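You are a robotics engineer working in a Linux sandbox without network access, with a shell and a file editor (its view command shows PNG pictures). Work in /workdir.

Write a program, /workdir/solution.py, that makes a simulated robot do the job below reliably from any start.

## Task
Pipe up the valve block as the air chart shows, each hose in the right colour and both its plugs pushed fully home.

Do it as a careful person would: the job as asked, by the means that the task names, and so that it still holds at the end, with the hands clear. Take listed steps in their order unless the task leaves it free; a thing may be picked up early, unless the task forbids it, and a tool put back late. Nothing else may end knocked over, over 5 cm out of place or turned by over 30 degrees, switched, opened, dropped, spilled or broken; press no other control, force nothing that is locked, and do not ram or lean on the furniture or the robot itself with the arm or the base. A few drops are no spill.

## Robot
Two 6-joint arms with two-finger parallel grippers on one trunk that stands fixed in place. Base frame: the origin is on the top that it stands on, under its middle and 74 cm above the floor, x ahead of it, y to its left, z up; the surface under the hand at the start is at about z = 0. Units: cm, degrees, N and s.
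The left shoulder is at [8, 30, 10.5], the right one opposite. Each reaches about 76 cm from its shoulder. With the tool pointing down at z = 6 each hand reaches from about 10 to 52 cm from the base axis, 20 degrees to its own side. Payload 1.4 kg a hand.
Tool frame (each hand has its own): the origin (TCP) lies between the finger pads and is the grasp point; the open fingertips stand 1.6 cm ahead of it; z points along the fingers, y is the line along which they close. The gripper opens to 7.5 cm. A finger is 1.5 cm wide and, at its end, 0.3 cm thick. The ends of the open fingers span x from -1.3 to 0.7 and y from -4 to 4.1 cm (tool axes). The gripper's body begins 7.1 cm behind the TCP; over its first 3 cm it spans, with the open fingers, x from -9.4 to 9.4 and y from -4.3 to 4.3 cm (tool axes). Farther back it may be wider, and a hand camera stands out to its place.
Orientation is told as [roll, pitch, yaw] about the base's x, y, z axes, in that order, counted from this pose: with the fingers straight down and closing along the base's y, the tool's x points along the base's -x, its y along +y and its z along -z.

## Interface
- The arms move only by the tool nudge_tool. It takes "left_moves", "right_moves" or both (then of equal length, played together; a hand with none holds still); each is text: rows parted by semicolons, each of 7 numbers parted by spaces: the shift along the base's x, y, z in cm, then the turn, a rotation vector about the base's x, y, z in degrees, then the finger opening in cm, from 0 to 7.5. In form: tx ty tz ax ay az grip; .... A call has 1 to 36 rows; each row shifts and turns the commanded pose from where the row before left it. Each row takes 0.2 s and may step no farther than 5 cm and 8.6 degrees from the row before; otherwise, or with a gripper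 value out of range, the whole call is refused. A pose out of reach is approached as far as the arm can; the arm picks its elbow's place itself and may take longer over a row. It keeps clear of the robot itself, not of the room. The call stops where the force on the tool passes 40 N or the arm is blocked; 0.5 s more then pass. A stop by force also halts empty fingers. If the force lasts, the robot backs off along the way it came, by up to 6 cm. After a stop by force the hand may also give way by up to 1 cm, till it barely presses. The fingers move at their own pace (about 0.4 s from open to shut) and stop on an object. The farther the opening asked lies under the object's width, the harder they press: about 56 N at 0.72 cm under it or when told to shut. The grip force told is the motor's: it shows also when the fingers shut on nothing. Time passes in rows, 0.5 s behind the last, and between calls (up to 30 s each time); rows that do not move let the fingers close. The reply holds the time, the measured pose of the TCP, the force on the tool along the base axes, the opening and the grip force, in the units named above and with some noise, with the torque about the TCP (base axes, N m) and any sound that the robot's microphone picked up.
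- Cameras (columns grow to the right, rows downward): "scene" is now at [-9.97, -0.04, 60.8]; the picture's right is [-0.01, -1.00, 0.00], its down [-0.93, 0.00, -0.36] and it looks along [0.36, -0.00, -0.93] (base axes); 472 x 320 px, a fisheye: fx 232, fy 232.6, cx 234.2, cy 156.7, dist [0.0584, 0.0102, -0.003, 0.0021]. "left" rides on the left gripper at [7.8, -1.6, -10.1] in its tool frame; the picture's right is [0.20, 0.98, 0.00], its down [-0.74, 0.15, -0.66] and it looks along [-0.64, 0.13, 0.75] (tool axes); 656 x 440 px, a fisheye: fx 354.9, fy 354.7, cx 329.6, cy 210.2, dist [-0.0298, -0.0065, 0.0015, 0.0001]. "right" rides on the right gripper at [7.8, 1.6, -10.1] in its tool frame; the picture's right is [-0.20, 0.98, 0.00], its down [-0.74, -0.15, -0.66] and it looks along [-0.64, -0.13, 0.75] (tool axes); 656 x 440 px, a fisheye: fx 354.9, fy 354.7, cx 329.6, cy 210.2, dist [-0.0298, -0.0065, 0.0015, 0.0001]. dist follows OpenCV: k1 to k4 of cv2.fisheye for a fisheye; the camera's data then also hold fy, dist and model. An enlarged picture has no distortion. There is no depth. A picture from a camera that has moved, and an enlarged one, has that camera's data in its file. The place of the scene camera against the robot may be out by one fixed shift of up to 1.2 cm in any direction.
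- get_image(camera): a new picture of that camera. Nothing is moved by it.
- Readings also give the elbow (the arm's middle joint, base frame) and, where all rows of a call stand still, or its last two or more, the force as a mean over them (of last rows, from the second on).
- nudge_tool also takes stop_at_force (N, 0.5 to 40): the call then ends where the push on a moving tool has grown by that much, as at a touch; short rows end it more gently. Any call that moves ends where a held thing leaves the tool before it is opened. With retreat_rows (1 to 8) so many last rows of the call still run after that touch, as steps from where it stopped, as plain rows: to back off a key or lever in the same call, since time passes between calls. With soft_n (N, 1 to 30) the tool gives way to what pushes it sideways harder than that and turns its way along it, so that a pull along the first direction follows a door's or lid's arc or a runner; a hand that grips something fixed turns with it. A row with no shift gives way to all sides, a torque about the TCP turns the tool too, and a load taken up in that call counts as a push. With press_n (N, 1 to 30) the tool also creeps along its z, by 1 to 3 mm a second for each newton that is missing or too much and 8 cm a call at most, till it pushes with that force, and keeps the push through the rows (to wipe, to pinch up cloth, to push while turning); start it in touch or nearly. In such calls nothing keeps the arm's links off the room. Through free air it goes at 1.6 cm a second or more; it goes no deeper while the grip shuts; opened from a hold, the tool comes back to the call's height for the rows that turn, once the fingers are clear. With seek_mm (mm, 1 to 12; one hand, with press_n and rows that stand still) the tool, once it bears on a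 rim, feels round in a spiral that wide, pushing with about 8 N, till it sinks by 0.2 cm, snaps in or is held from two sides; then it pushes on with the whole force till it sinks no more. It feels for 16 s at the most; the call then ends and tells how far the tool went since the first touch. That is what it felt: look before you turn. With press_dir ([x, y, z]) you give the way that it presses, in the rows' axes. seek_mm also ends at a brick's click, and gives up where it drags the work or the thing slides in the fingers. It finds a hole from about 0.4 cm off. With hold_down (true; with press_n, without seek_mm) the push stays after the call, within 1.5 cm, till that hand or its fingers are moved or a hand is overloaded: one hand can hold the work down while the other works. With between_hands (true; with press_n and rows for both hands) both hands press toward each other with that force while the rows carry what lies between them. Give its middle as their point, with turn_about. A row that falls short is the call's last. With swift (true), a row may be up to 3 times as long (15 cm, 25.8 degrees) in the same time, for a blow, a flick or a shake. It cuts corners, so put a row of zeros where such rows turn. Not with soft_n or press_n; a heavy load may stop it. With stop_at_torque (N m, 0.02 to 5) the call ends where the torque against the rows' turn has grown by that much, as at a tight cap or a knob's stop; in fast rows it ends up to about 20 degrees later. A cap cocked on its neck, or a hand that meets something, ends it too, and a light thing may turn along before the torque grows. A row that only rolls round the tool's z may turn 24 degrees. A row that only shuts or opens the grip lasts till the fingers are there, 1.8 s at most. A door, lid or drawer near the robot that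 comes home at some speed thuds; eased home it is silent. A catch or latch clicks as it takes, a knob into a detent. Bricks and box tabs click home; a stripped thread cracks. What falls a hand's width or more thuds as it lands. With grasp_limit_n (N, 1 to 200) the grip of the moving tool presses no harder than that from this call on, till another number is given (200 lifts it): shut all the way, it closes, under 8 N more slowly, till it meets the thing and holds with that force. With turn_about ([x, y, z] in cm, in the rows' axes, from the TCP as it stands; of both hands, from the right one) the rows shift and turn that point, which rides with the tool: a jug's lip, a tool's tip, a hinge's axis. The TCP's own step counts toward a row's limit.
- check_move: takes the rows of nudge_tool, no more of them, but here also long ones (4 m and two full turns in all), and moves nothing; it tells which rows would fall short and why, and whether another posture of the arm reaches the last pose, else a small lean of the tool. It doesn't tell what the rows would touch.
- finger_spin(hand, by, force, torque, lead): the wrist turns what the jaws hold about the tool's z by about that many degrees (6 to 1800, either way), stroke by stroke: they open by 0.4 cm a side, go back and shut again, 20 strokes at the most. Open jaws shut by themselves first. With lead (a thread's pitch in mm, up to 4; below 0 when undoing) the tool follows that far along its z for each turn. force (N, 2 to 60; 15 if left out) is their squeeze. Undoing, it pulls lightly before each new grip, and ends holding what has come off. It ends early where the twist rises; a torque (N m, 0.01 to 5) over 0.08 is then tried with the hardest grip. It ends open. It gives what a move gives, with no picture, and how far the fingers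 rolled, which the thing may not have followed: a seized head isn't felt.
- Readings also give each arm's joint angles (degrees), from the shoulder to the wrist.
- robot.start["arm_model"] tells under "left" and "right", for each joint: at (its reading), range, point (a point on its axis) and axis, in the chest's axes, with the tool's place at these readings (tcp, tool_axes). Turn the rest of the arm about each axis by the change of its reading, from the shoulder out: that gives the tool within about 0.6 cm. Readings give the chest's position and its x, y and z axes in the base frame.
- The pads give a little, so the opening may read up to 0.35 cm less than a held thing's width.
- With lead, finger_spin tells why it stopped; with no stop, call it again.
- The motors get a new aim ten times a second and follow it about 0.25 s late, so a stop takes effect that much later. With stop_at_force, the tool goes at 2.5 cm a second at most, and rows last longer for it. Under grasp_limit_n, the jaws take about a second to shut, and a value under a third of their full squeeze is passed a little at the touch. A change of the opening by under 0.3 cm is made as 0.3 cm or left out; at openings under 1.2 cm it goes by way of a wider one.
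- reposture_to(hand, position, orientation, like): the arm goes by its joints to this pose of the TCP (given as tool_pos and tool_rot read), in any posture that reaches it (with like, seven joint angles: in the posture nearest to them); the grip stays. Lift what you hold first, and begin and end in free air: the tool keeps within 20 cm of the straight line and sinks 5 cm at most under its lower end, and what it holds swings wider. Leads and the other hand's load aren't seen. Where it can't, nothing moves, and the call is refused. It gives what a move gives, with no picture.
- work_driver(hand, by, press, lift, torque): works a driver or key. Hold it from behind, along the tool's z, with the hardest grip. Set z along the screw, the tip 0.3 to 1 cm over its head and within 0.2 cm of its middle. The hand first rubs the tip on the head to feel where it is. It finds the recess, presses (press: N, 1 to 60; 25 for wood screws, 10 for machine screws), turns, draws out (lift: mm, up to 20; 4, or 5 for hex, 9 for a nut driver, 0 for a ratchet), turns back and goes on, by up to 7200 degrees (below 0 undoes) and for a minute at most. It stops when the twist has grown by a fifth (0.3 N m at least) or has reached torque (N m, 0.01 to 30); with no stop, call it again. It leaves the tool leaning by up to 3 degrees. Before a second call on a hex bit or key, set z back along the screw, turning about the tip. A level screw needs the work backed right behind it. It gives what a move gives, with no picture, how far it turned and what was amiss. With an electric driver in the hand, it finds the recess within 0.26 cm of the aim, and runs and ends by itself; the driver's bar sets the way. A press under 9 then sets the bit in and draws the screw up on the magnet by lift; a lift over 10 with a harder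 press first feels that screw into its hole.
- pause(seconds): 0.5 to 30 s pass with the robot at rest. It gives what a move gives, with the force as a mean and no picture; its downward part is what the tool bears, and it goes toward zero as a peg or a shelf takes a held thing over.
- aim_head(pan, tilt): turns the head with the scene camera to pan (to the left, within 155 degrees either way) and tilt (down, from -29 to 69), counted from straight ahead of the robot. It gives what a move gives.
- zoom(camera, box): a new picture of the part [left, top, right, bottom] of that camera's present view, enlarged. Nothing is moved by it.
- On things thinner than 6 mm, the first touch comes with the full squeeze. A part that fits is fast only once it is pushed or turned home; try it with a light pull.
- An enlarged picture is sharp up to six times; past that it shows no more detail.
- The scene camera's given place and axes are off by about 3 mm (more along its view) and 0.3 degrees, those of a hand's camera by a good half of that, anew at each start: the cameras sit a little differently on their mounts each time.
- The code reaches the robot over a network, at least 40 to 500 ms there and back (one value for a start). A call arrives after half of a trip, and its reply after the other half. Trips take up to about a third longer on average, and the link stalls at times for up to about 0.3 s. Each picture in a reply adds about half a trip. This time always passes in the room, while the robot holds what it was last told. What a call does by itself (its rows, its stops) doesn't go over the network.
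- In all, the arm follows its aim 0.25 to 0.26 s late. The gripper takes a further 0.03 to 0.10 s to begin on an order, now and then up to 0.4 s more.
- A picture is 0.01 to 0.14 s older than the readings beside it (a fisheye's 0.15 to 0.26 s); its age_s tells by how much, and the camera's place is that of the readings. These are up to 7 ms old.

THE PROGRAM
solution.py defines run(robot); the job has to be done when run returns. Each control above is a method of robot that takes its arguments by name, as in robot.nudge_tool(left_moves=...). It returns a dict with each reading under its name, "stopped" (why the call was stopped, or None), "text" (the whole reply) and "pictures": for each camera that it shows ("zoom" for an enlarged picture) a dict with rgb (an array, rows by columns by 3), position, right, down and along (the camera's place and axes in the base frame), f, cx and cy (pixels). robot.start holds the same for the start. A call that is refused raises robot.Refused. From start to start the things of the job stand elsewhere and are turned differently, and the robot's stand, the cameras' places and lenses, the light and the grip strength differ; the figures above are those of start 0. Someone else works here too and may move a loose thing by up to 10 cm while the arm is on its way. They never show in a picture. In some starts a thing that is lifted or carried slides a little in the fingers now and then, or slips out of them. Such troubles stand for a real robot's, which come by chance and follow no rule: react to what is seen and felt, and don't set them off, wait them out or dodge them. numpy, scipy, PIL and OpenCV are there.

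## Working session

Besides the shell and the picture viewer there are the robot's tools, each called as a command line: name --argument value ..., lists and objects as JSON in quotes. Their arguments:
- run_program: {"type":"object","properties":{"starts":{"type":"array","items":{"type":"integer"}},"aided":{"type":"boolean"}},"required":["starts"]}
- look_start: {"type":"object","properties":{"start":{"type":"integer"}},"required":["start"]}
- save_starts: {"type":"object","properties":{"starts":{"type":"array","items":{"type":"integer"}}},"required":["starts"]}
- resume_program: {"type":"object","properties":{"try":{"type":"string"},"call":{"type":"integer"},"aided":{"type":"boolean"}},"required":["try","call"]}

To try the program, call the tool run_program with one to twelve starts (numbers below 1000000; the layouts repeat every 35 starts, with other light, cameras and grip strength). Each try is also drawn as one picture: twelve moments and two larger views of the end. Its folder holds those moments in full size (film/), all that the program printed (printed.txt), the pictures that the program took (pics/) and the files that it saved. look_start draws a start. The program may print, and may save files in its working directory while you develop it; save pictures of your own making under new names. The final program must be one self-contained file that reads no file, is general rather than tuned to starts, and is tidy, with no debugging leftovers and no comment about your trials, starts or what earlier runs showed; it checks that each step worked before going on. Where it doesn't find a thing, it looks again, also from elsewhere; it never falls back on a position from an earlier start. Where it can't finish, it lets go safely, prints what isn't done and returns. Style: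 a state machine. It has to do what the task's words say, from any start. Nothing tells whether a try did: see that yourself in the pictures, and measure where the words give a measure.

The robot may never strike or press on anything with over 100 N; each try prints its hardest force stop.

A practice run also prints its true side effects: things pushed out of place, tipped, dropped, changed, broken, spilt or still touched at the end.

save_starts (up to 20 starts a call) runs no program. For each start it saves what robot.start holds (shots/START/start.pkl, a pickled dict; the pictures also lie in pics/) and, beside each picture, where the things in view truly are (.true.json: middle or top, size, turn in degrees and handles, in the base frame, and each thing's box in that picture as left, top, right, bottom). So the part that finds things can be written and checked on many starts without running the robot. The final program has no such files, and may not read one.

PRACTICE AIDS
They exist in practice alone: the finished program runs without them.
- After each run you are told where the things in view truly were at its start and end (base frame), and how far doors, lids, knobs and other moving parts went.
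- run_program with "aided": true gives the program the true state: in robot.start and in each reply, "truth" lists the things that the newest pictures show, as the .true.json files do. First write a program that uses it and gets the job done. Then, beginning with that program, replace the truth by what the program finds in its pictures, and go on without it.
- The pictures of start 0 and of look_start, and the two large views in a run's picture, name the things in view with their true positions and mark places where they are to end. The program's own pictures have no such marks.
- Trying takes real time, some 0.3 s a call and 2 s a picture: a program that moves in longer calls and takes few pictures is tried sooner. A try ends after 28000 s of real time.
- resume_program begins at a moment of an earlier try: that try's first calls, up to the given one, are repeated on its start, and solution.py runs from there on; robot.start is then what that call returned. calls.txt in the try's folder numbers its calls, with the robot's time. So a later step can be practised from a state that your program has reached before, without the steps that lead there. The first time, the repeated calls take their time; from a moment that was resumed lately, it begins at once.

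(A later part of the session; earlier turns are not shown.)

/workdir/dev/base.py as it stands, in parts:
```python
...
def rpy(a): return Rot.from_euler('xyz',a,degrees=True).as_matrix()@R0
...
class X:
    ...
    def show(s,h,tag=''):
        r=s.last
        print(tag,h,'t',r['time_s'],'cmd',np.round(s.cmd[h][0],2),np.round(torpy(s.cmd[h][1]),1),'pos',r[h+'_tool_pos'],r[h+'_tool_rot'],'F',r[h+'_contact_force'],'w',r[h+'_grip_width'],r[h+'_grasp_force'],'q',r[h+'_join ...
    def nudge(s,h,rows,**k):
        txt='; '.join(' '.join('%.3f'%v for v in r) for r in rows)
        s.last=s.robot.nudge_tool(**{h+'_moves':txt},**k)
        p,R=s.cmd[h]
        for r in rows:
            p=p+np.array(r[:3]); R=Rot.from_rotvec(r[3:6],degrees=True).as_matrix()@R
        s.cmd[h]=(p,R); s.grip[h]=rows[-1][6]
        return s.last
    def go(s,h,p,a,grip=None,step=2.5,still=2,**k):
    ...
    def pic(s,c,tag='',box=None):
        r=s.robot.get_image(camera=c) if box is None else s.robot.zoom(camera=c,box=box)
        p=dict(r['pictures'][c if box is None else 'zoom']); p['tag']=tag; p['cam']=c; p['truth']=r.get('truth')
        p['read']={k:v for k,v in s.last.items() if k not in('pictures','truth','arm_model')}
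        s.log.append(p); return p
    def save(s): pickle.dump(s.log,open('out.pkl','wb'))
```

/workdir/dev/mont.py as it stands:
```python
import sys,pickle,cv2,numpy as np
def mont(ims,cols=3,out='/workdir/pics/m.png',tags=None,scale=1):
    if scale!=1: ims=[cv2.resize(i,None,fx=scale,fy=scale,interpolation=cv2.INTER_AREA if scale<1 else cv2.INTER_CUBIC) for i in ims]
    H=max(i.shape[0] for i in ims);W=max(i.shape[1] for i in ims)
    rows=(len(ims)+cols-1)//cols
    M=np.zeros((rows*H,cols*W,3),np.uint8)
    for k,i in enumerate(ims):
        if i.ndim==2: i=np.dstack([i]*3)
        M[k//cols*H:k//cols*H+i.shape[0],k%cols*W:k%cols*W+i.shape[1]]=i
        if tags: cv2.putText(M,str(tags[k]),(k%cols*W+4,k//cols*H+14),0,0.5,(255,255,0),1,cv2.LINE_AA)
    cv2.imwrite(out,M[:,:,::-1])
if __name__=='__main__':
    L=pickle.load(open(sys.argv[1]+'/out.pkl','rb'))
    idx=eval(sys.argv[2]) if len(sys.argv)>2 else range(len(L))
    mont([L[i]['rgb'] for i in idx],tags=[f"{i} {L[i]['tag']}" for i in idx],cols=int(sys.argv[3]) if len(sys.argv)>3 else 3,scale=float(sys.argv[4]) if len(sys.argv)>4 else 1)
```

View /workdir/pics/m.png

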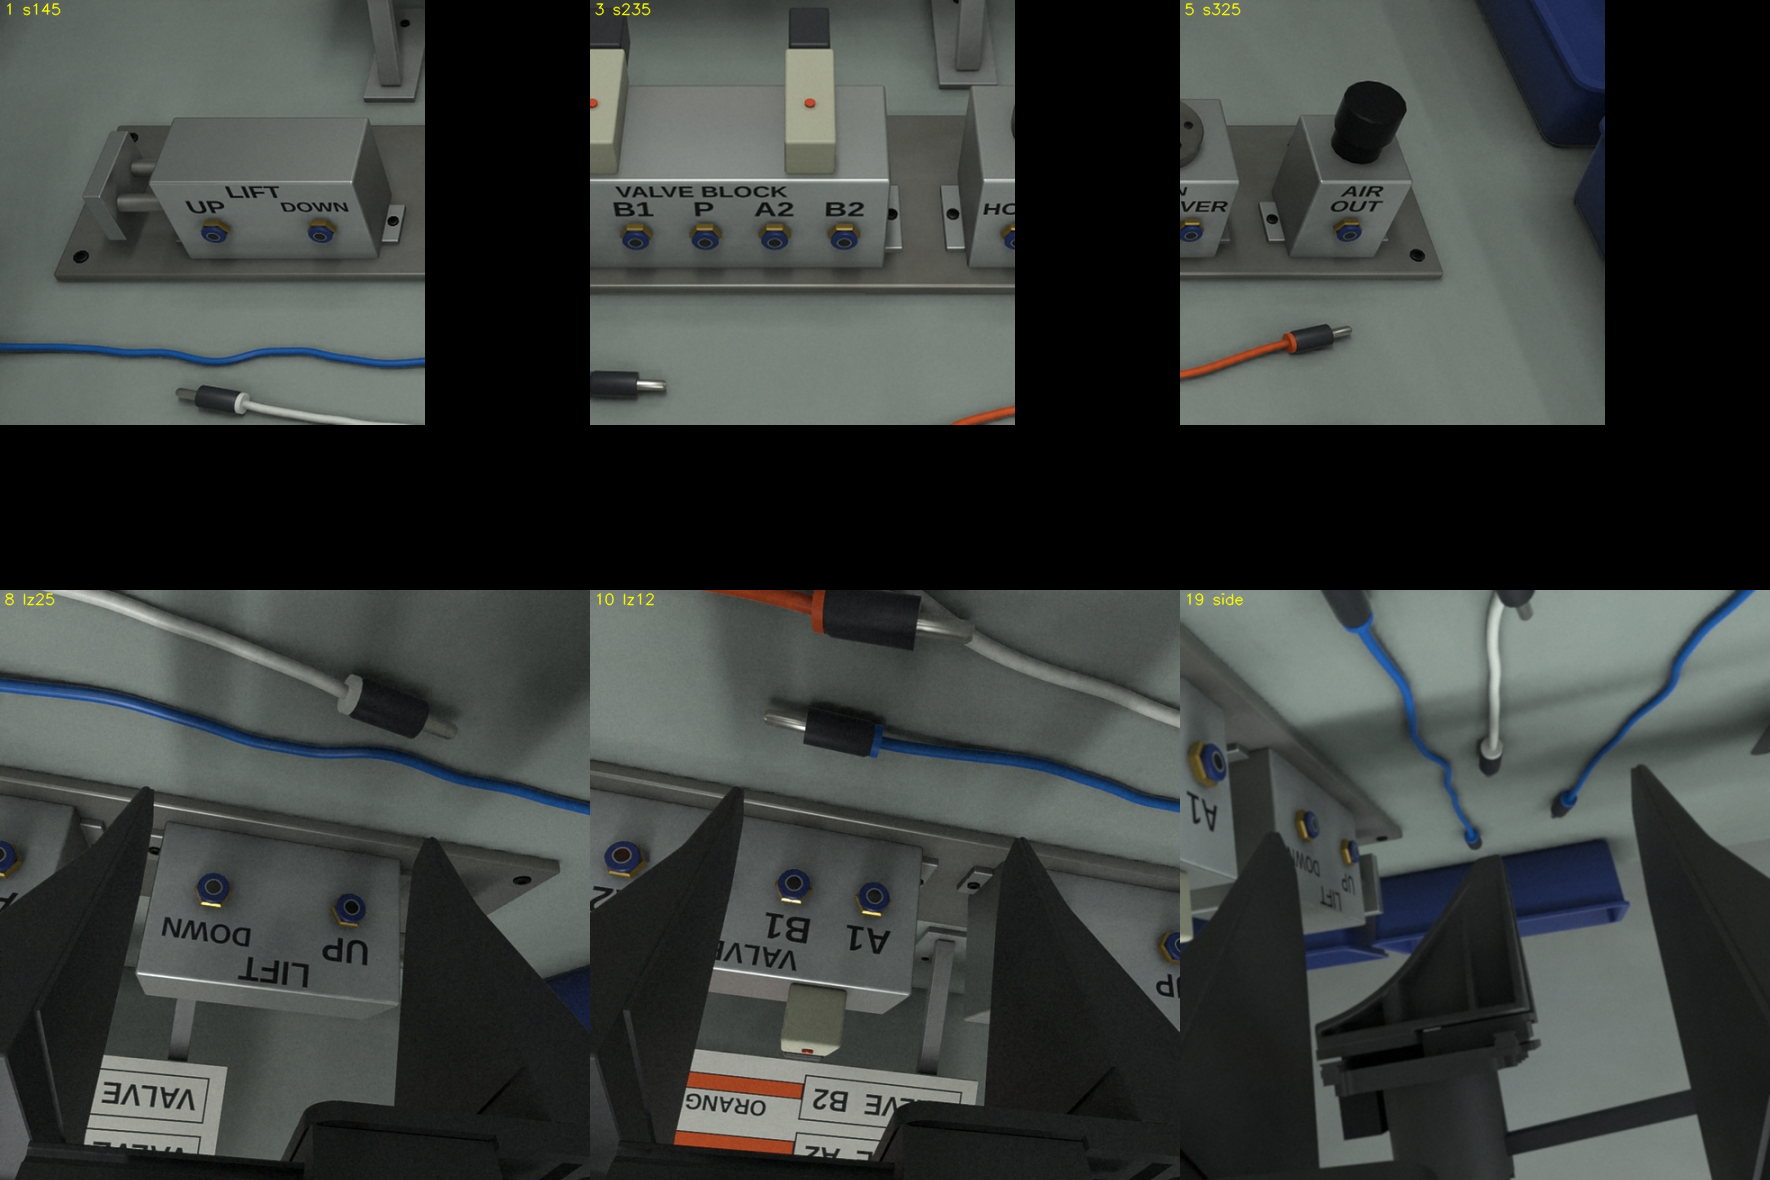

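```bash
cd /workdir; cat > dev/cam.py <<'EOF'
import numpy as np, cv2, pickle
def Rc(p): return np.array([p['right'],p['down'],p['along']]).T
def rays_cam(p,uv):
    uv=np.atleast_2d(np.asarray(uv,float))
    x=(uv[:,0]-p['cx'])/p['f']; y=(uv[:,1]-p['cy'])/p.get('fy',p['f'])
    if p.get('model')=='fisheye':
        td=np.hypot(x,y); k=p['dist']; t=td.copy()
        for _ in range(10): t=td/(1+k[0]*t**2+k[1]*t**4+k[2]*t**6+k[3]*t**8)
        s=np.sin(t)/np.maximum(td,1e-9); d=np.c_[x*s,y*s,np.cos(t)]
    else:
        d=np.c_[x,y,np.ones_like(x)]; d/=np.linalg.norm(d,axis=1)[:,None]
    return d
def rays(p,uv): return rays_cam(p,uv)@Rc(p).T
def proj_cam(p,q):
    q=np.atleast_2d(q)
    if p.get('model')=='fisheye':
        r=np.hypot(q[:,0],q[:,1]); t=np.arctan2(r,q[:,2]); k=p['dist']
        s=t*(1+k[0]*t**2+k[1]*t**4+k[2]*t**6+k[3]*t**8)/np.maximum(r,1e-9)
    else: s=1/q[:,2]
    return np.c_[p['cx']+p['f']*q[:,0]*s,p['cy']+p.get('fy',p['f'])*q[:,1]*s]
def proj(p,P): return proj_cam(p,(np.atleast_2d(P)-p['position'])@Rc(p))
def onplane(p,uv,v,ax=2):
    d=rays(p,uv); t=(v-p['position'][ax])/d[:,ax]; return p['position']+d*t[:,None]
EOF
cat > dev/a1.py <<'EOF'
import sys; sys.path.insert(0,'dev')
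from cam import *
np.set_printoptions(precision=2,suppress=True,linewidth=160)
L=pickle.load(open('runs/005_start0/out.pkl','rb'))
def rings(p):
    im=cv2.GaussianBlur(p['rgb'].astype(np.float32),(0,0),0.8)
    b=(im[...,2]-np.maximum(im[...,0],im[...,1]))/(im[...,2]+10)
    m=(b>0.2).astype(np.uint8)
    cs,h=cv2.findContours(m,cv2.RETR_CCOMP,cv2.CHAIN_APPROX_NONE)
    out=[]
    for c,hh in zip(cs,h[0]):
        if hh[3]>=0 and len(c)>12 and cv2.contourArea(cs[hh[3]])<3000:
            e=cv2.fitEllipse(c); out.append((e[0][0],e[0][1],max(e[1]),max(cv2.fitEllipse(cs[hh[3]])[1])))
    return out
for i,p in enumerate(L):
    if 'model' in p: continue
    r=rings(p)
    print(i,p['tag'],p['position'],p['f'])
    for q in sorted(r): print('   ',np.array(q),onplane(p,q[:2],3.5)[0],onplane(p,q[:2],39.,0)[0])
p=L[19]
uv=(np.array([[1478,858],[1502,856],[1465,880],[1440,915],[1410,962],[1370,1000],[1318,1025],[1320,1060],[1325,1092],[1535,1010],[1540,1050]])-[1180,590])/0.9
print(onplane(p,uv,21,1)-p['read']['left_tool_pos'])
EOF
python3 dev/a1.py
```

```text
1 s145 [-7.53  0.   63.19] 1240.3
    [236.46 262.8   15.93  26.94] [37.41 30.91  3.5 ] [39.   32.    1.38]
    [354.94 262.8   15.8   26.01] [37.41 23.78  3.5 ] [39.   24.62  1.39]
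2 s190 [-7.53  0.   63.19] 1371.0
    [ 72.26 267.46  17.22  28.57] [37.44 23.79  3.5 ] [39.   24.61  1.42]
    [259.09 267.41  17.24  27.7 ] [37.45 13.62  3.5 ] [39.   14.09  1.44]
    [333.81 267.35  16.71  27.61] [37.45  9.55  3.5 ] [39.    9.88  1.45]
    [408.63 267.32  16.83  27.57] [37.46  5.47  3.5 ] [39.    5.66  1.46]
3 s235 [-7.53  0.   63.19] 1416.4
    [ 50.1  269.6   17.43  28.67] [37.45  9.55  3.5 ] [39.    9.88  1.44]
    [127.43 269.56  17.11  28.4 ] [37.45  5.47  3.5 ] [39.    5.66  1.45]
    [204.72 269.55  17.7   28.33] [37.46  1.4   3.5 ] [39.    1.45  1.45]
    [282.14 269.46  17.37  28.34] [37.47 -2.68  3.5 ] [39.   -2.77  1.46]
4 s280 [-7.53  0.   63.19] 1368.9
    [189.45 266.34  16.78  28.  ] [ 37.51 -12.83   3.5 ] [ 39.   -13.25   1.53]
    [282.65 266.25  17.11  28.28] [ 37.52 -17.91   3.5 ] [ 39.   -18.5    1.54]
5 s325 [-7.53  0.   63.19] 1233.5
    [ 11.79 261.82  15.52  25.44] [ 37.51 -17.93   3.5 ] [ 39.   -18.52   1.52]
    [188.25 261.72  16.12  26.1 ] [ 37.52 -28.61   3.5 ] [ 39.   -29.55   1.54]
6 hoses [-7.53  0.   63.19] 570.5
8 lz25 [14.63 23.53 13.99] 563.7
    [236.97 329.41  21.37  33.84] [38.61 22.6   3.5 ] [39.   22.58  3.33]
    [390.46 351.86  19.79  32.  ] [38.55 29.85  3.5 ] [39.   29.97  3.3 ]
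10 lz12 [14.65 10.49 13.9 ] 563.7
    [ 35.01 294.14  23.58  38.75] [38.26  0.79  3.5 ] [39.    0.48  3.17]
    [226.26 325.13  21.03  34.01] [38.44  9.06  3.5 ] [39.    9.03  3.25]
    [315.88 339.57  20.39  32.7 ] [38.51 13.21  3.5 ] [39.   13.27  3.29]
12 lz0 [14.71 -1.57 13.97] 563.7
    [232.62 325.7   21.01  33.76] [38.73 -2.76  3.5 ] [39.   -2.77  3.38]
    [321.73 341.04  20.19  32.62] [38.86  1.43  3.5 ] [39.    1.45  3.44]
    [407.08 355.59  20.12  32.15] [38.98  5.64  3.5 ] [39.    5.64  3.49]
14 rz-22 [ 14.41 -20.5   13.97] 563.7
    [234.93 361.57  20.58  31.34] [ 38.96 -28.57   3.5 ] [ 39.   -28.58   3.48]
    [464.   318.5   22.18  34.66] [ 37.91 -17.57   3.5 ] [ 39.   -17.44   3.02]
16 rz-10 [14.63 -8.41 13.84] 563.7
    [302.17 349.9   20.79  32.42] [ 39.07 -13.03   3.5 ] [ 39.   -13.02   3.53]
    [628.49 285.61  24.58  39.65] [37.56  1.41  3.5 ] [39.    2.02  2.85]
18 rz2 [14.64  3.55 13.83] 563.7
    [260.88 362.61  20.44  32.23] [39.68 -3.32  3.5 ] [39.   -3.13  3.78]
    [346.89 345.58  21.02  32.64] [39.21  1.05  3.5 ] [39.    1.07  3.59]
    [437.06 327.92  21.94  34.34] [38.78  5.31  3.5 ] [39.    5.32  3.41]
    [631.02 289.67  24.4   39.81] [37.91 13.54  3.5 ] [39.   14.01  3.02]
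19 side [ 25.37 -10.44  15.65] 724.7
[[ 0.33 -1.14 -1.87]
 [-0.86 -1.14 -1.78]
 [ 1.11 -1.14 -0.87]
 [ 2.57 -1.14  0.67]
 [ 4.34 -1.14  2.77]
 [ 6.57 -1.14  4.36]
 [ 9.35 -1.14  5.25]
 [ 9.41 -1.14  6.96]
 [ 9.31 -1.14  8.51]
 [-1.39 -1.14  5.84]
 [-1.35 -1.14  7.7 ]]
```

```bash
cd /workdir; cat >> dev/base.py <<'EOF'
def plugs(p): return [t for t in p['truth'] if 'plug' in t['name']]
def near(p,c): return min(plugs(p),key=lambda t:np.linalg.norm(np.array(t['centre'])-c))
EOF
cat > dev/e3.py <<'EOF'
def run(robot):
    x=X(robot)
    x.go('right',[30,-35,15],[0,-20,-15])
    robot.aim_head(pan=0,tilt=50)
    T=32
    yaw=-92; d=np.array([np.cos(np.radians(yaw)),np.sin(np.radians(yaw)),0])
    g=np.array([30.4,9.3,0.7])-0.7*d
    x.go('left',[30,25,15],[0,-T,0])
    x.go('left',g-0.5*d+[0,0,8],[0,-T,yaw],grip=3.2)
    x.go('left',g-0.5*d+[0,0,3.5],[0,-T,yaw],grip=3.2)
    x.pic('left','pre',[210,30,450,270])
    x.go('left',g-0.5*d+[0,0,0],[0,-T,yaw],step=0.2,stop_at_force=5)
    print(x.last['text'])
    x.pic('left','down',[230,80,430,280])
    x.nudge('left',[[0]*6+[3.2]]*3); x.show('left')
    x.nudge('left',[[0]*6+[0]]*1); x.show('left')
    print(near(x.pic('left','shut',[230,80,430,280]),g))
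    x.nudge('left',[[0,0,1,0,0,0,0]]*4+[[0]*6+[0]]*2); x.show('left')
    print(near(x.pic('left','up',[230,80,430,280]),g))
    x.cmd['left']=(np.array(x.last['left_tool_pos']),rpy(x.last['left_tool_rot']))
    x.go('left',[30,13,5.5],[0,-T,0])
    print(near(x.pic('left','front',[230,80,430,280]),[30,13,5]))
    x.pic('left','front')
    x.go('right',[26,-8,10],[0,-40,60])
    x.go('right',[30,3,6],[0,-35,85])
    x.pic('right','side')
    x.pic('right','side',[230,80,430,280])
    x.pic('scene','sc',[130,110,270,250])
    x.save()
EOF
cat dev/base.py dev/e3.py > solution.py
```

```text
(no output)
```

run_program --starts '[0]' --aided true

```text
start 0: the program ran to its end; ended at 33 s after 21 calls; force stops 0; side effects: ah hose0 b is still touched; picture: runs/006_start0/film.png
truly, at the start (base frame, cm): blue air hose middle [31.1, 28.4, 0.3]; blue hose plug middle [31.7, 47.4, 0.7], turned 177.0 degrees; blue hose plug middle [30.4, 9.3, 0.7], turned -2.0 degrees; blue air hose middle [17.5, 23.7, 0.3]; blue hose plug middle [23.6, 41.8, 0.7], turned 160.0 degrees; blue hose plug middle [11.3, 5.7, 0.7], turned -18.0 degrees; orange air hose middle [27.7, -7.7, 0.4]; orange hose plug middle [24.5, 11.0, 1.1], turned -179.0 degrees; orange hose plug middle [32.1, -26.3, 0.6], turned 13.0 degrees; orange air hose middle [19.4, -8.3, 0.4]; orange hose plug middle [15.9, 10.4, 0.6], turned -173.0 degrees; orange hose plug middle [24.5, -26.7, 0.6], turned 15.0 degrees; white air hose middle [23.0, 4.7, 0.5]; white hose plug middle [27.7, 28.8, 0.7], turned 169.0 degrees; white hose plug middle [15.2, -18.3, 0.7], turned -61.0 degrees; blue stock tote middle [32.0, -55.0, 3.8], turned -90.0 degrees
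truly, at the end (base frame, cm): blue air hose middle [26.2, 25.5, 2.0]; blue hose plug middle [31.8, 43.0, 0.6], turned -25.0 degrees; blue hose plug middle [31.1, 12.4, 5.1], turned 177.0 degrees; blue air hose middle [17.5, 23.7, 0.3]; blue hose plug middle [23.6, 41.8, 0.7], turned 160.0 degrees; blue hose plug middle [11.3, 5.7, 0.7], turned -18.0 degrees; orange air hose middle [27.7, -7.7, 0.4]; orange hose plug middle [24.5, 11.0, 1.1], turned -179.0 degrees; orange hose plug middle [32.1, -26.3, 0.6], turned 13.0 degrees; orange air hose middle [19.4, -8.3, 0.4]; orange hose plug middle [15.9, 10.4, 0.6], turned -173.0 degrees; orange hose plug middle [24.5, -26.7, 0.6], turned 15.0 degrees; white air hose middle [22.5, 4.8, 0.6]; white hose plug middle [23.8, 29.0, 0.6], turned 6.0 degrees; white hose plug middle [15.0, -18.2, 0.7], turned 156.0 degrees
; the commanded pose now lies on the row's line, as far along as the tool got []
time_s: 16.0
left_tool_pos: [30.4, 10.63, 1.72]
left_tool_rot: [-0.1, -31.5, -91.4]
left_contact_force: [-1.5, 2.2, 0.2]
left_moment: [-0.07, -0.02, 0.05]
left_grip_width: 3.2
left_grasp_force: 0.1
left_joint angles: [30.5, 4.2, 0.0, 126.8, 32.5, 62.8, -56.9]
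left_elbow: [9.41, 28.0, 36.81]
right_tool_pos: [29.84, -34.83, 15.02]
right_tool_rot: [0.1, -19.4, -14.7]
right_contact_force: [0.1, 0.7, -0.5]
right_moment: [0.0, 0.02, 0.0]
right_grip_width: 7.49
right_grasp_force: 0.1
right_joint angles: [-11.4, -14.4, 0.0, 111.1, 63.9, 91.0, 3.1]
right_elbow: [1.52, -29.1, 36.1]
left joints allow a turn about the tool's z of: [60.0, -190.0]
chest position: [0.01, -0.0, 10.5]
chest axes: [[1.0, 0.0, 0.0], [0.0, 1.0, 0.0], [0.0, 0.0, 1.0]]
head pan, tilt: [0.0, 50.0]
stopped in row 16 (left hand): the force on the tool changed by as much as was asked; the commanded pose now lies on the row's line, as far along as the tool got
 left t 17.6 cmd [30.44 10.5   0.7 ] [  0. -32. -92.] pos [30.46, 10.63, 1.73] [0.0, -31.6, -91.5] F [-1.2, 0.5, -0.5] w 3.2 0.1 q [30.4, 4.3, 0.0, 126.7, 32.5, 62.7, -57.0] None []
 left t 18.8 cmd [30.44 10.5   0.7 ] [  0. -32. -92.] pos [30.46, 10.62, 1.73] [0.0, -31.6, -91.5] F [-0.5, 0.6, -0.8] w 1.25 56.1 q [30.4, 4.3, 0.0, 126.7, 32.5, 62.7, -57.0] None []
{'name': 'blue hose plug', 'centre': [30.4, 9.3, 0.7], 'size': [1.4, 1.4, 4.5], 'yaw': 171.0, 'tilt': 90, 'foot_top_z': [0.0, 1.5]}
 left t 21.0 cmd [30.44 10.5   4.7 ] [  0. -32. -92.] pos [30.58, 10.58, 5.48] [0.2, -31.7, -91.6] F [0.9, -0.5, -1.4] w 1.25 55.9 q [30.4, 1.1, 0.0, 120.9, 41.4, 62.7, -57.1] None []
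{'name': 'blue hose plug', 'centre': [30.5, 9.3, 4.5], 'size': [1.4, 1.4, 4.5], 'yaw': 170.0, 'tilt': 90, 'foot_top_z': [3.7, 5.2]}
go left t 25.7 cmd [30.  13.   5.5] [  0. -32.   0.] pos [29.94, 12.64, 5.7] [-0.4, -32.3, -0.9] F [-0.4, 0.5, 0.4] w 1.25 56.2 q [42.5, -8.2, 0.0, 130.1, 32.5, 110.4, 36.7] None []
{'name': 'blue hose plug', 'centre': [31.1, 12.4, 5.1], 'size': [1.4, 1.4, 4.5], 'yaw': 177.0, 'tilt': 95, 'foot_top_z': [4.2, 6.0]}
go right t 30.1 cmd [26. -8. 10.] [ -0. -40.  60.] pos [25.7, -8.05, 9.93] [-0.1, -39.0, 59.8] F [0.1, 0.1, 0.8] w 7.49 0.2 q [44.5, -19.6, 0.0, 132.3, 29.3, 80.5, -12.0] None []
go right t 32.2 cmd [30.  3.  6.] [  0. -35.  85.] pos [30.02, 3.12, 6.0] [-0.7, -34.8, 85.0] F [-1.3, -2.4, -1.1] w 7.49 0.0 q [49.5, 13.5, 0.0, 107.7, 28.9, 71.2, -30.3] None []
```

```bash
cd /workdir; python3 dev/mont.py runs/006_start0 "range(9)" 3 0.9
```

```text
(no output)
```

View /workdir/pics/m.png

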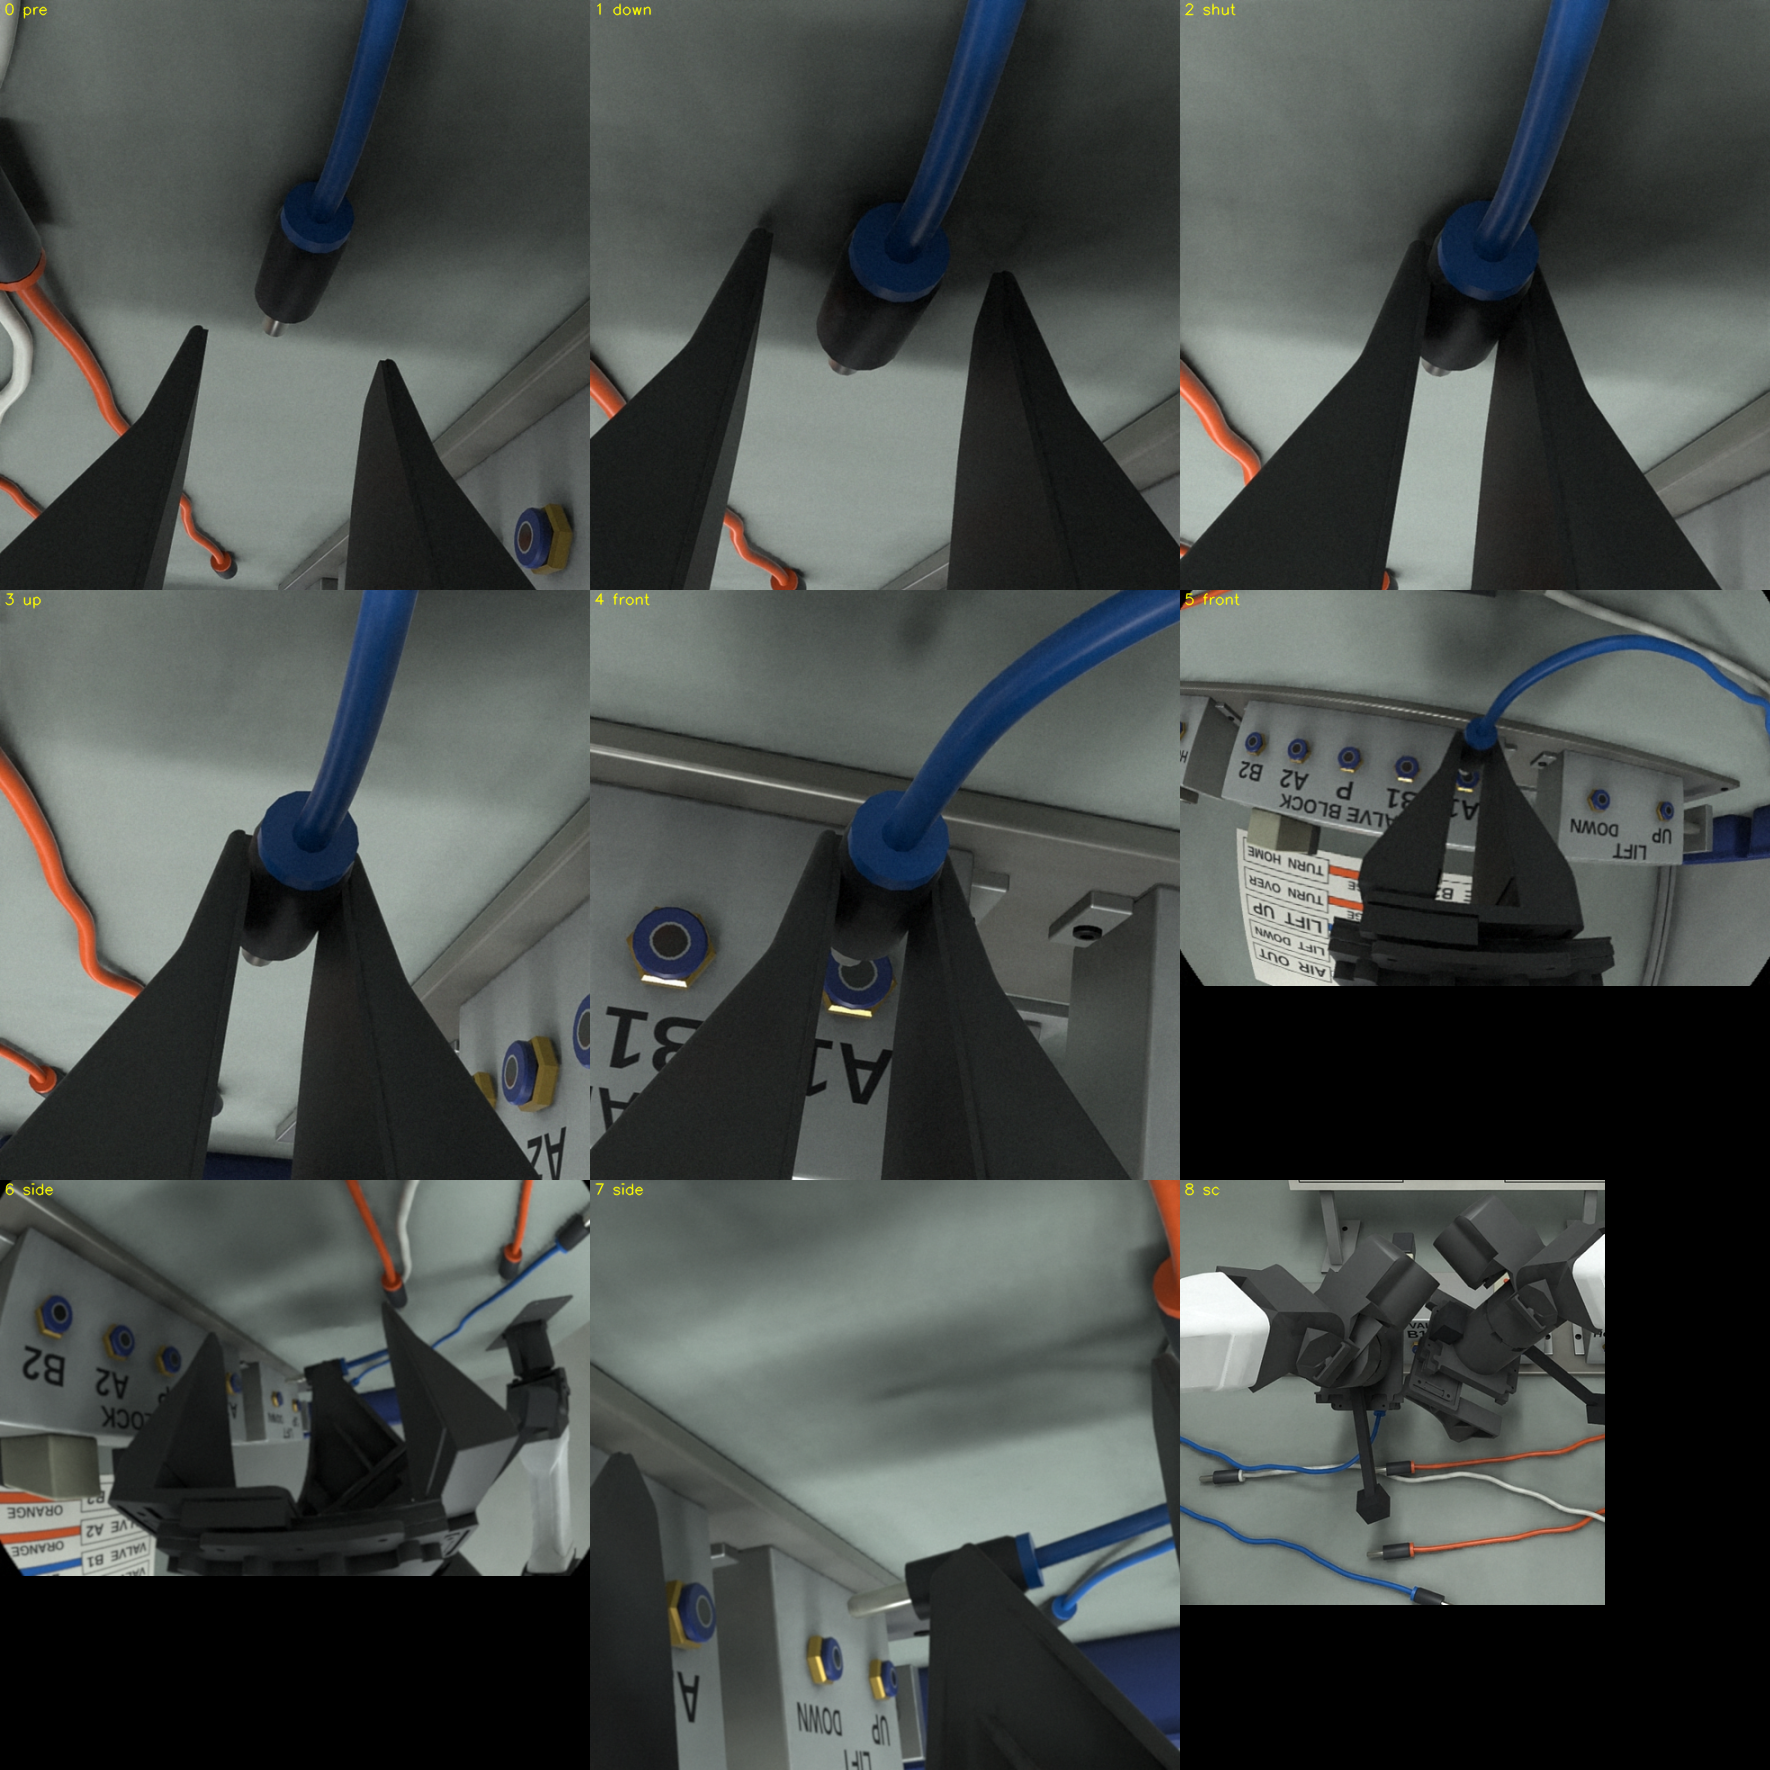

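```bash
cd /workdir; cat > dev/a2.py <<'EOF'
import sys; sys.path.insert(0,'dev')
from cam import *
from mont import mont
L=pickle.load(open('runs/004_start0/out.pkl','rb'))
a=L[4]['rgb'][40:250,290:656]
L6=pickle.load(open('runs/006_start0/out.pkl','rb'))
b=L6[7]['rgb'][350:560,250:616]
c=L[4]['rgb'][520:656,250:420]
def g(i): return (255*(i/255.)**0.6).astype(np.uint8)
mont([g(a),g(b),g(c)],2,scale=2.5)
print({k:v for k,v in L[4].items() if k not in('rgb','truth','read')})
EOF
python3 dev/a2.py
```

```text
{'position': array([21.19,  6.54, 12.97]), 'right': array([-0.1832,  0.9812, -0.0616]), 'down': array([0.4862, 0.1449, 0.8617]), 'along': array([ 0.8544,  0.128 , -0.5036]), 'f': 1039.9, 'cx': 326.5, 'cy': 530.2, 'age_s': 0.212, 'tag': 'l1z', 'cam': 'left'}
```

View /workdir/pics/m.png

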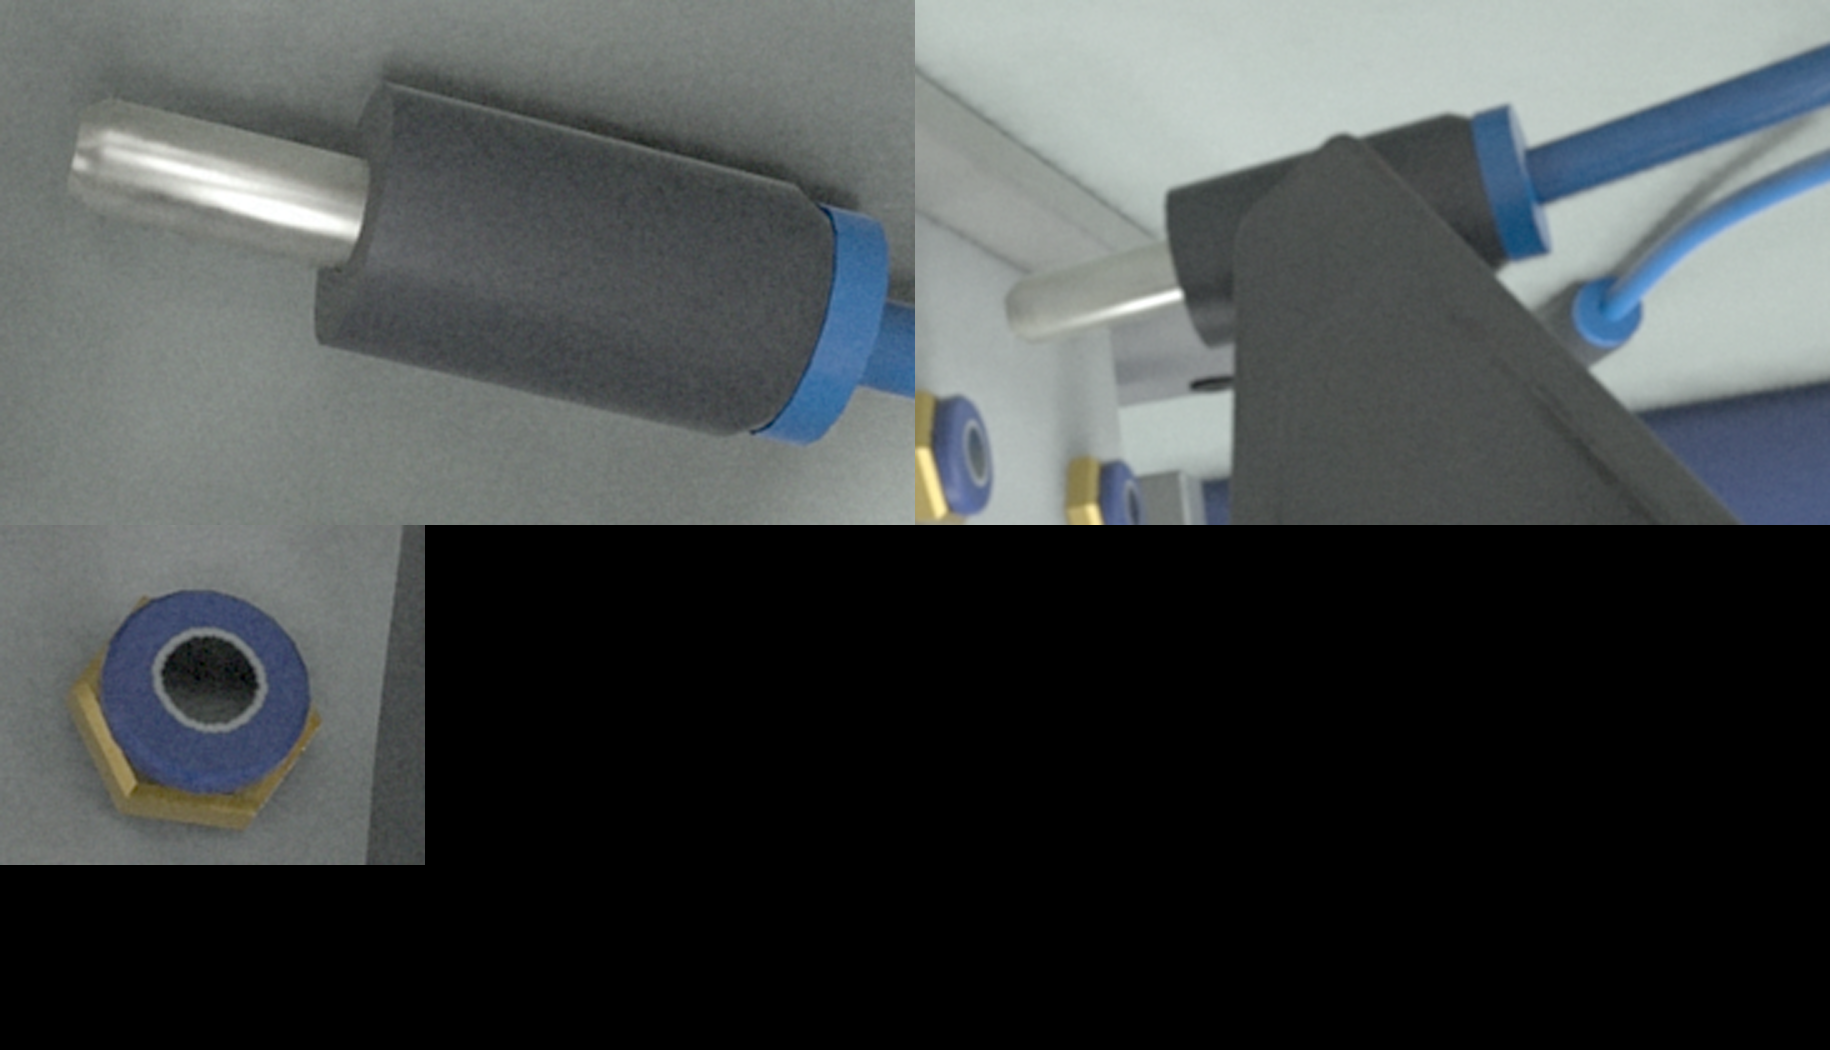

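```bash
cd /workdir; cat > dev/a2.py <<'EOF'
import sys; sys.path.insert(0,'dev')
from cam import *
from scipy.optimize import least_squares
np.set_printoptions(precision=3,suppress=True,linewidth=160)
p=pickle.load(open('runs/004_start0/out.pkl','rb'))[4]
pts=np.array([[(82,117),(70,188)],[(110,98),(88,206)],[(388,82),(322,344)],[(797,184),(730,435)],[(822,207),(757,433)],[(875,218),(806,445)]],float)/2.5+[290,40]
mid=onplane(p,pts.mean(1),0.7); a=mid[0]; d=mid[-1]-a; d/=np.linalg.norm(d)
for pr in pts:
    o=[]
    for r in rays(p,pr):
        n=np.cross(r,d); n/=np.linalg.norm(n); rad=abs((p['position']-a)@n)
        t=np.linalg.lstsq(np.c_[d,-r],p['position']-a,rcond=None)[0]
        o+= [t[0],rad]
    print(np.array(o))
L=pickle.load(open('runs/005_start0/out.pkl','rb'))
print(onplane(L[3],[[83.5,429]],0.7),onplane(L[5],[[(1351-1180)/.9,330/.9],[(1286-1180)/.9,346/.9]],0.7),onplane(L[1],[[177/.9,393/.9],[247/.9,405/.9]],0.7))
EOF
python3 dev/a2.py
```

```text
[-0.006  0.182  0.005  0.184]
[0.124 0.308 0.122 0.254]
[1.599 0.712 1.579 0.688]
[4.012 0.699 4.056 0.682]
[4.195 0.615 4.212 0.639]
[4.515 0.624 4.521 0.644]
[[29.473  7.472  0.7  ]] [[ 31.848 -28.142   0.7  ]
 [ 30.622 -23.603   0.7  ]] [[27.208 31.329  0.7  ]
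 [26.369 26.717  0.7  ]]
```

```bash
cd /workdir; cat > dev/a3.py <<'EOF'
import json,numpy as np,cv2
ims=[]
for s in range(20):
    T={}
    for c in('scene','left','right'):
        for t in json.load(open(f'shots/{s}/pics/000_{c}.true.json'))['things']: T[(t['name'],tuple(t['centre']))]=t
    im=np.full((170,440,3),90,np.uint8)
    f=lambda p:(int(220-p[1]*4),int(165-p[0]*4))
    for y in(30,-30): cv2.circle(im,f((6,y)),16,(0,0,0),-1)
    for t in T.values():
        col={'blue':(255,120,0),'oran':(0,120,255),'whit':(255,255,255)}.get(t['name'][:4],(0,255,0))
        if 'air hose' in t['name']:
            c=t['corners']; e=[c[0],[k for k in c if k!=c[0]][0]]
            cv2.polylines(im,[np.array([f(e[0]),f(t['centre']),f(e[1])])],False,col,1)
        elif 'plug' in t['name']: cv2.circle(im,f(t['centre']),3 if t['centre'][2]<0.85 else 6,col,-1)
    cv2.putText(im,str(s),(2,14),0,.5,(0,255,255)); cv2.line(im,f((35,55)),f((35,-55)),(0,0,0))
    im[-1]=0; im[:,-1]=0
    ims.append(im)
    P=np.array([t['centre'] for t in T.values() if 'plug' in t['name']])
    print(s,len(P),P.min(0),P.max(0),{t['name'] for t in T.values() if 'hose' not in t['name']})
cv2.imwrite('pics/m.png',np.vstack([np.hstack(ims[r*4:r*4+4]) for r in range(5)]))
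EOF
python3 dev/a3.py; python3 -c "import PIL; print(PIL.__version__)"; pip list 2>/dev/null | head -40; free -g
```

```text
0 10 [ 11.3 -26.7   0.6] [32.1 47.4  1.1] {'blue stock tote'}
1 9 [  8.8 -34.7   0.7] [31.4 40.6  0.7] {'blue stock tote'}
2 10 [ 14.7 -45.8   0.7] [31.9 45.5  0.7] {'blue stock tote'}
3 8 [ 11.  -46.8   0.6] [35.5 45.6  0.7] {'blue stock tote'}
4 10 [  8.2 -41.6   0.6] [33.9 46.8  0.7] {'blue stock tote'}
5 9 [ 10.1 -35.2   0.6] [33.3 44.5  0.7] {'blue stock tote'}
6 10 [ 16.7 -43.8   0.6] [35.7 47.4  0.7] {'blue stock tote'}
7 10 [ 12.3 -31.9   0.6] [34.3 48.   0.7] {'blue stock tote'}
8 10 [ 12.8 -20.    0.6] [34.1 47.   0.7] {'blue stock tote'}
9 10 [ 16.8 -39.7   0.6] [34.8 49.2  1.2] {'blue stock tote'}
10 9 [ 18.4 -35.6   0.7] [33.  58.   0.7] {'blue stock tote'}
11 8 [ 11.2 -37.9   0.7] [32.9 46.6  0.7] {'blue stock tote'}
12 10 [ 15.2 -44.5   0.7] [36.3 46.1  0.7] {'blue stock tote'}
13 8 [ 13.6 -34.7   0.7] [34.  31.   0.7] {'blue stock tote'}
14 10 [ 14.2 -35.2   0.6] [29.4 47.1  0.7] {'blue stock tote'}
15 10 [ 12.5 -38.9   0.6] [34.1 38.5  0.7] {'blue stock tote'}
16 9 [ 15.4 -42.1   0.7] [34.4 42.3  0.7] {'blue stock tote'}
17 9 [ 13.6 -42.3   0.6] [34.2 43.1  0.7] {'blue stock tote'}
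18 9 [ 12.9 -46.1   0.7] [33.6 44.2  0.7] {'blue stock tote'}
19 9 [ 15.1 -38.6   0.6] [34.8 40.2  0.8] {'blue stock tote'}
12.3.0
               total        used        free      shared  buff/cache   available
Mem:               3           0           3           0           0           3
Swap:              0           0           0
```

View /workdir/pics/m.png

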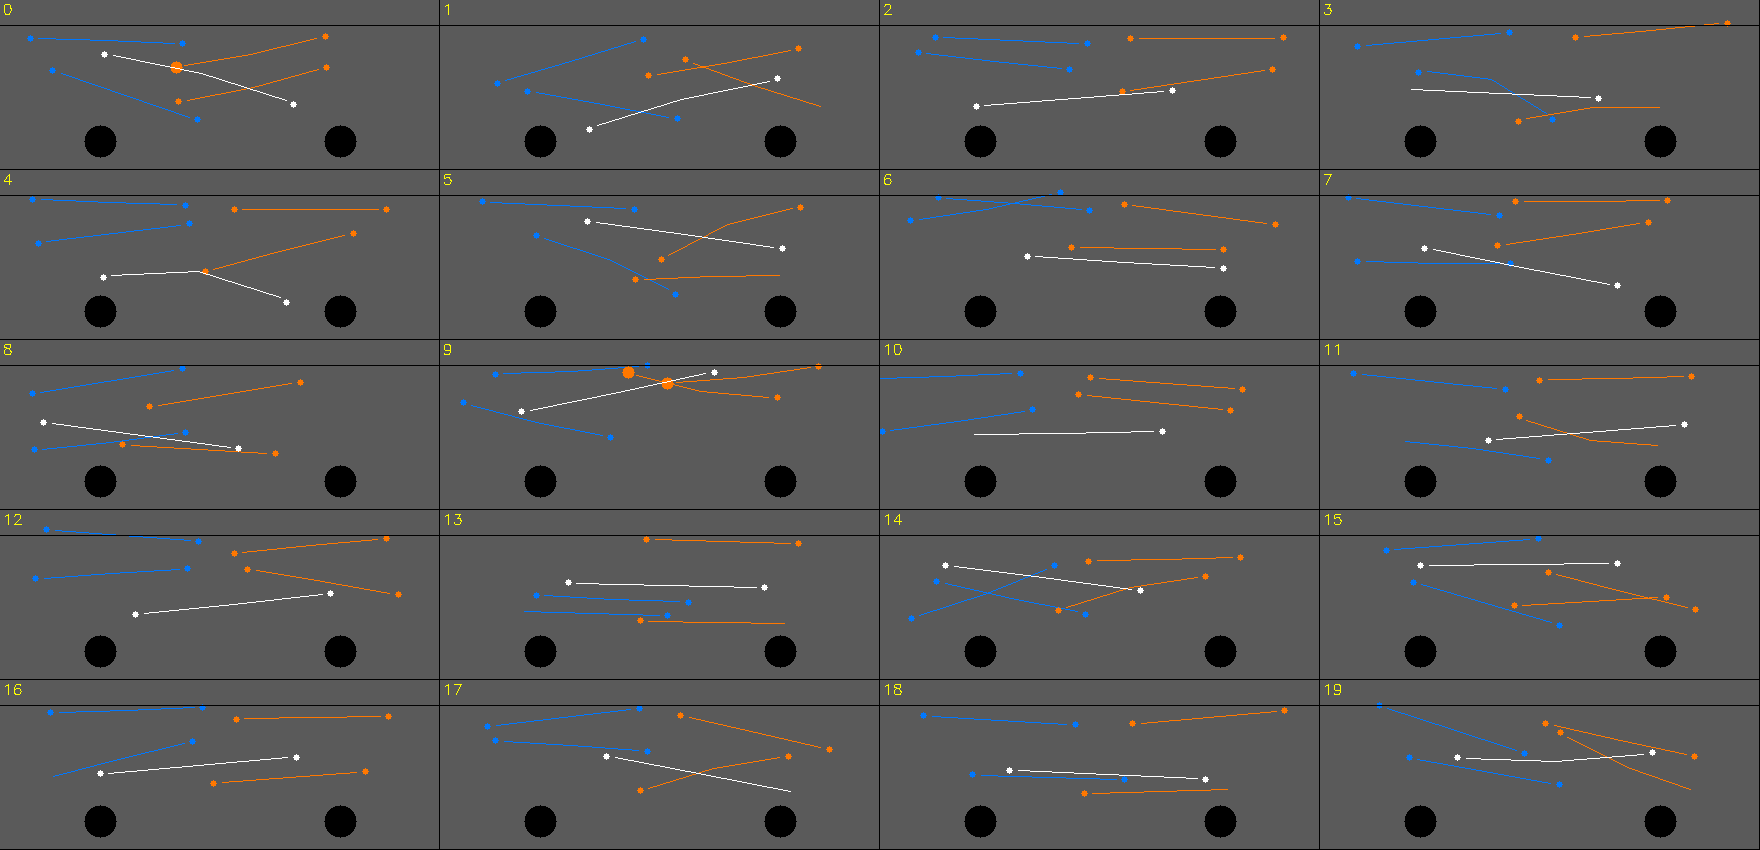

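```bash
cd /workdir; cat > dev/e4.py <<'EOF'
def both(x,goals,grip=3.2,step=4):
    n=1;D={}
    for h,(p,a) in goals.items():
        p0,Ra=x.cmd[h]; d=np.array(p)-p0; w=Rot.from_matrix(rpy(a)@Ra.T).as_rotvec(degrees=True)
        D[h]=np.r_[d,w]; n=int(max(n,np.ceil(np.linalg.norm(d)/step),np.ceil(np.linalg.norm(w)/8)))
        x.cmd[h]=(np.array(p,float),rpy(a)); x.grip[h]=grip
    x.last=x.robot.nudge_tool(**{h+'_moves':'; '.join([' '.join('%.3f'%v for v in [*(D[h]/n),grip])]*n) for h in D})
    for h in D: x.show(h)
def view(x,ref,P,tag):
    uv=proj(ref,np.array(P,float)); lo=np.maximum(uv.min(0),0); hi=np.minimum(uv.max(0),[471,319])
    return x.pic('scene',tag,[int(lo[0]),int(lo[1]),int(hi[0])+1,int(hi[1])+1])
def run(robot):
    x=X(robot)
    both(x,{'left':([30,34,20],[0,-28,10]),'right':([30,-32,20],[0,-28,-10])})
    both(x,{'left':([24,50,20],[0,-28,50]),'right':([24,-50,20],[0,-28,-50])})
    both(x,{'left':([5,58,20],[0,-28,92]),'right':([5,-58,20],[0,-28,-92])})
    robot.aim_head(pan=0,tilt=52)
    ref=x.pic('scene','full')
    for y0,y1 in((22,62),(-22,22),(-62,-22)):
        view(x,ref,[[a,b,0] for a in(6,46) for b in(y0,y1)],'table')
    for y in(34,16,-2,-20):
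        view(x,ref,[[39,y+b,4] for b in(-11,11)],'block')
    view(x,ref,[[50,b,c] for b in(-22,34) for c in (10,36)],'chart')
    x.save()
EOF
cat dev/base.py dev/cam.py dev/e4.py > solution.py
```

```text
(no output)
```

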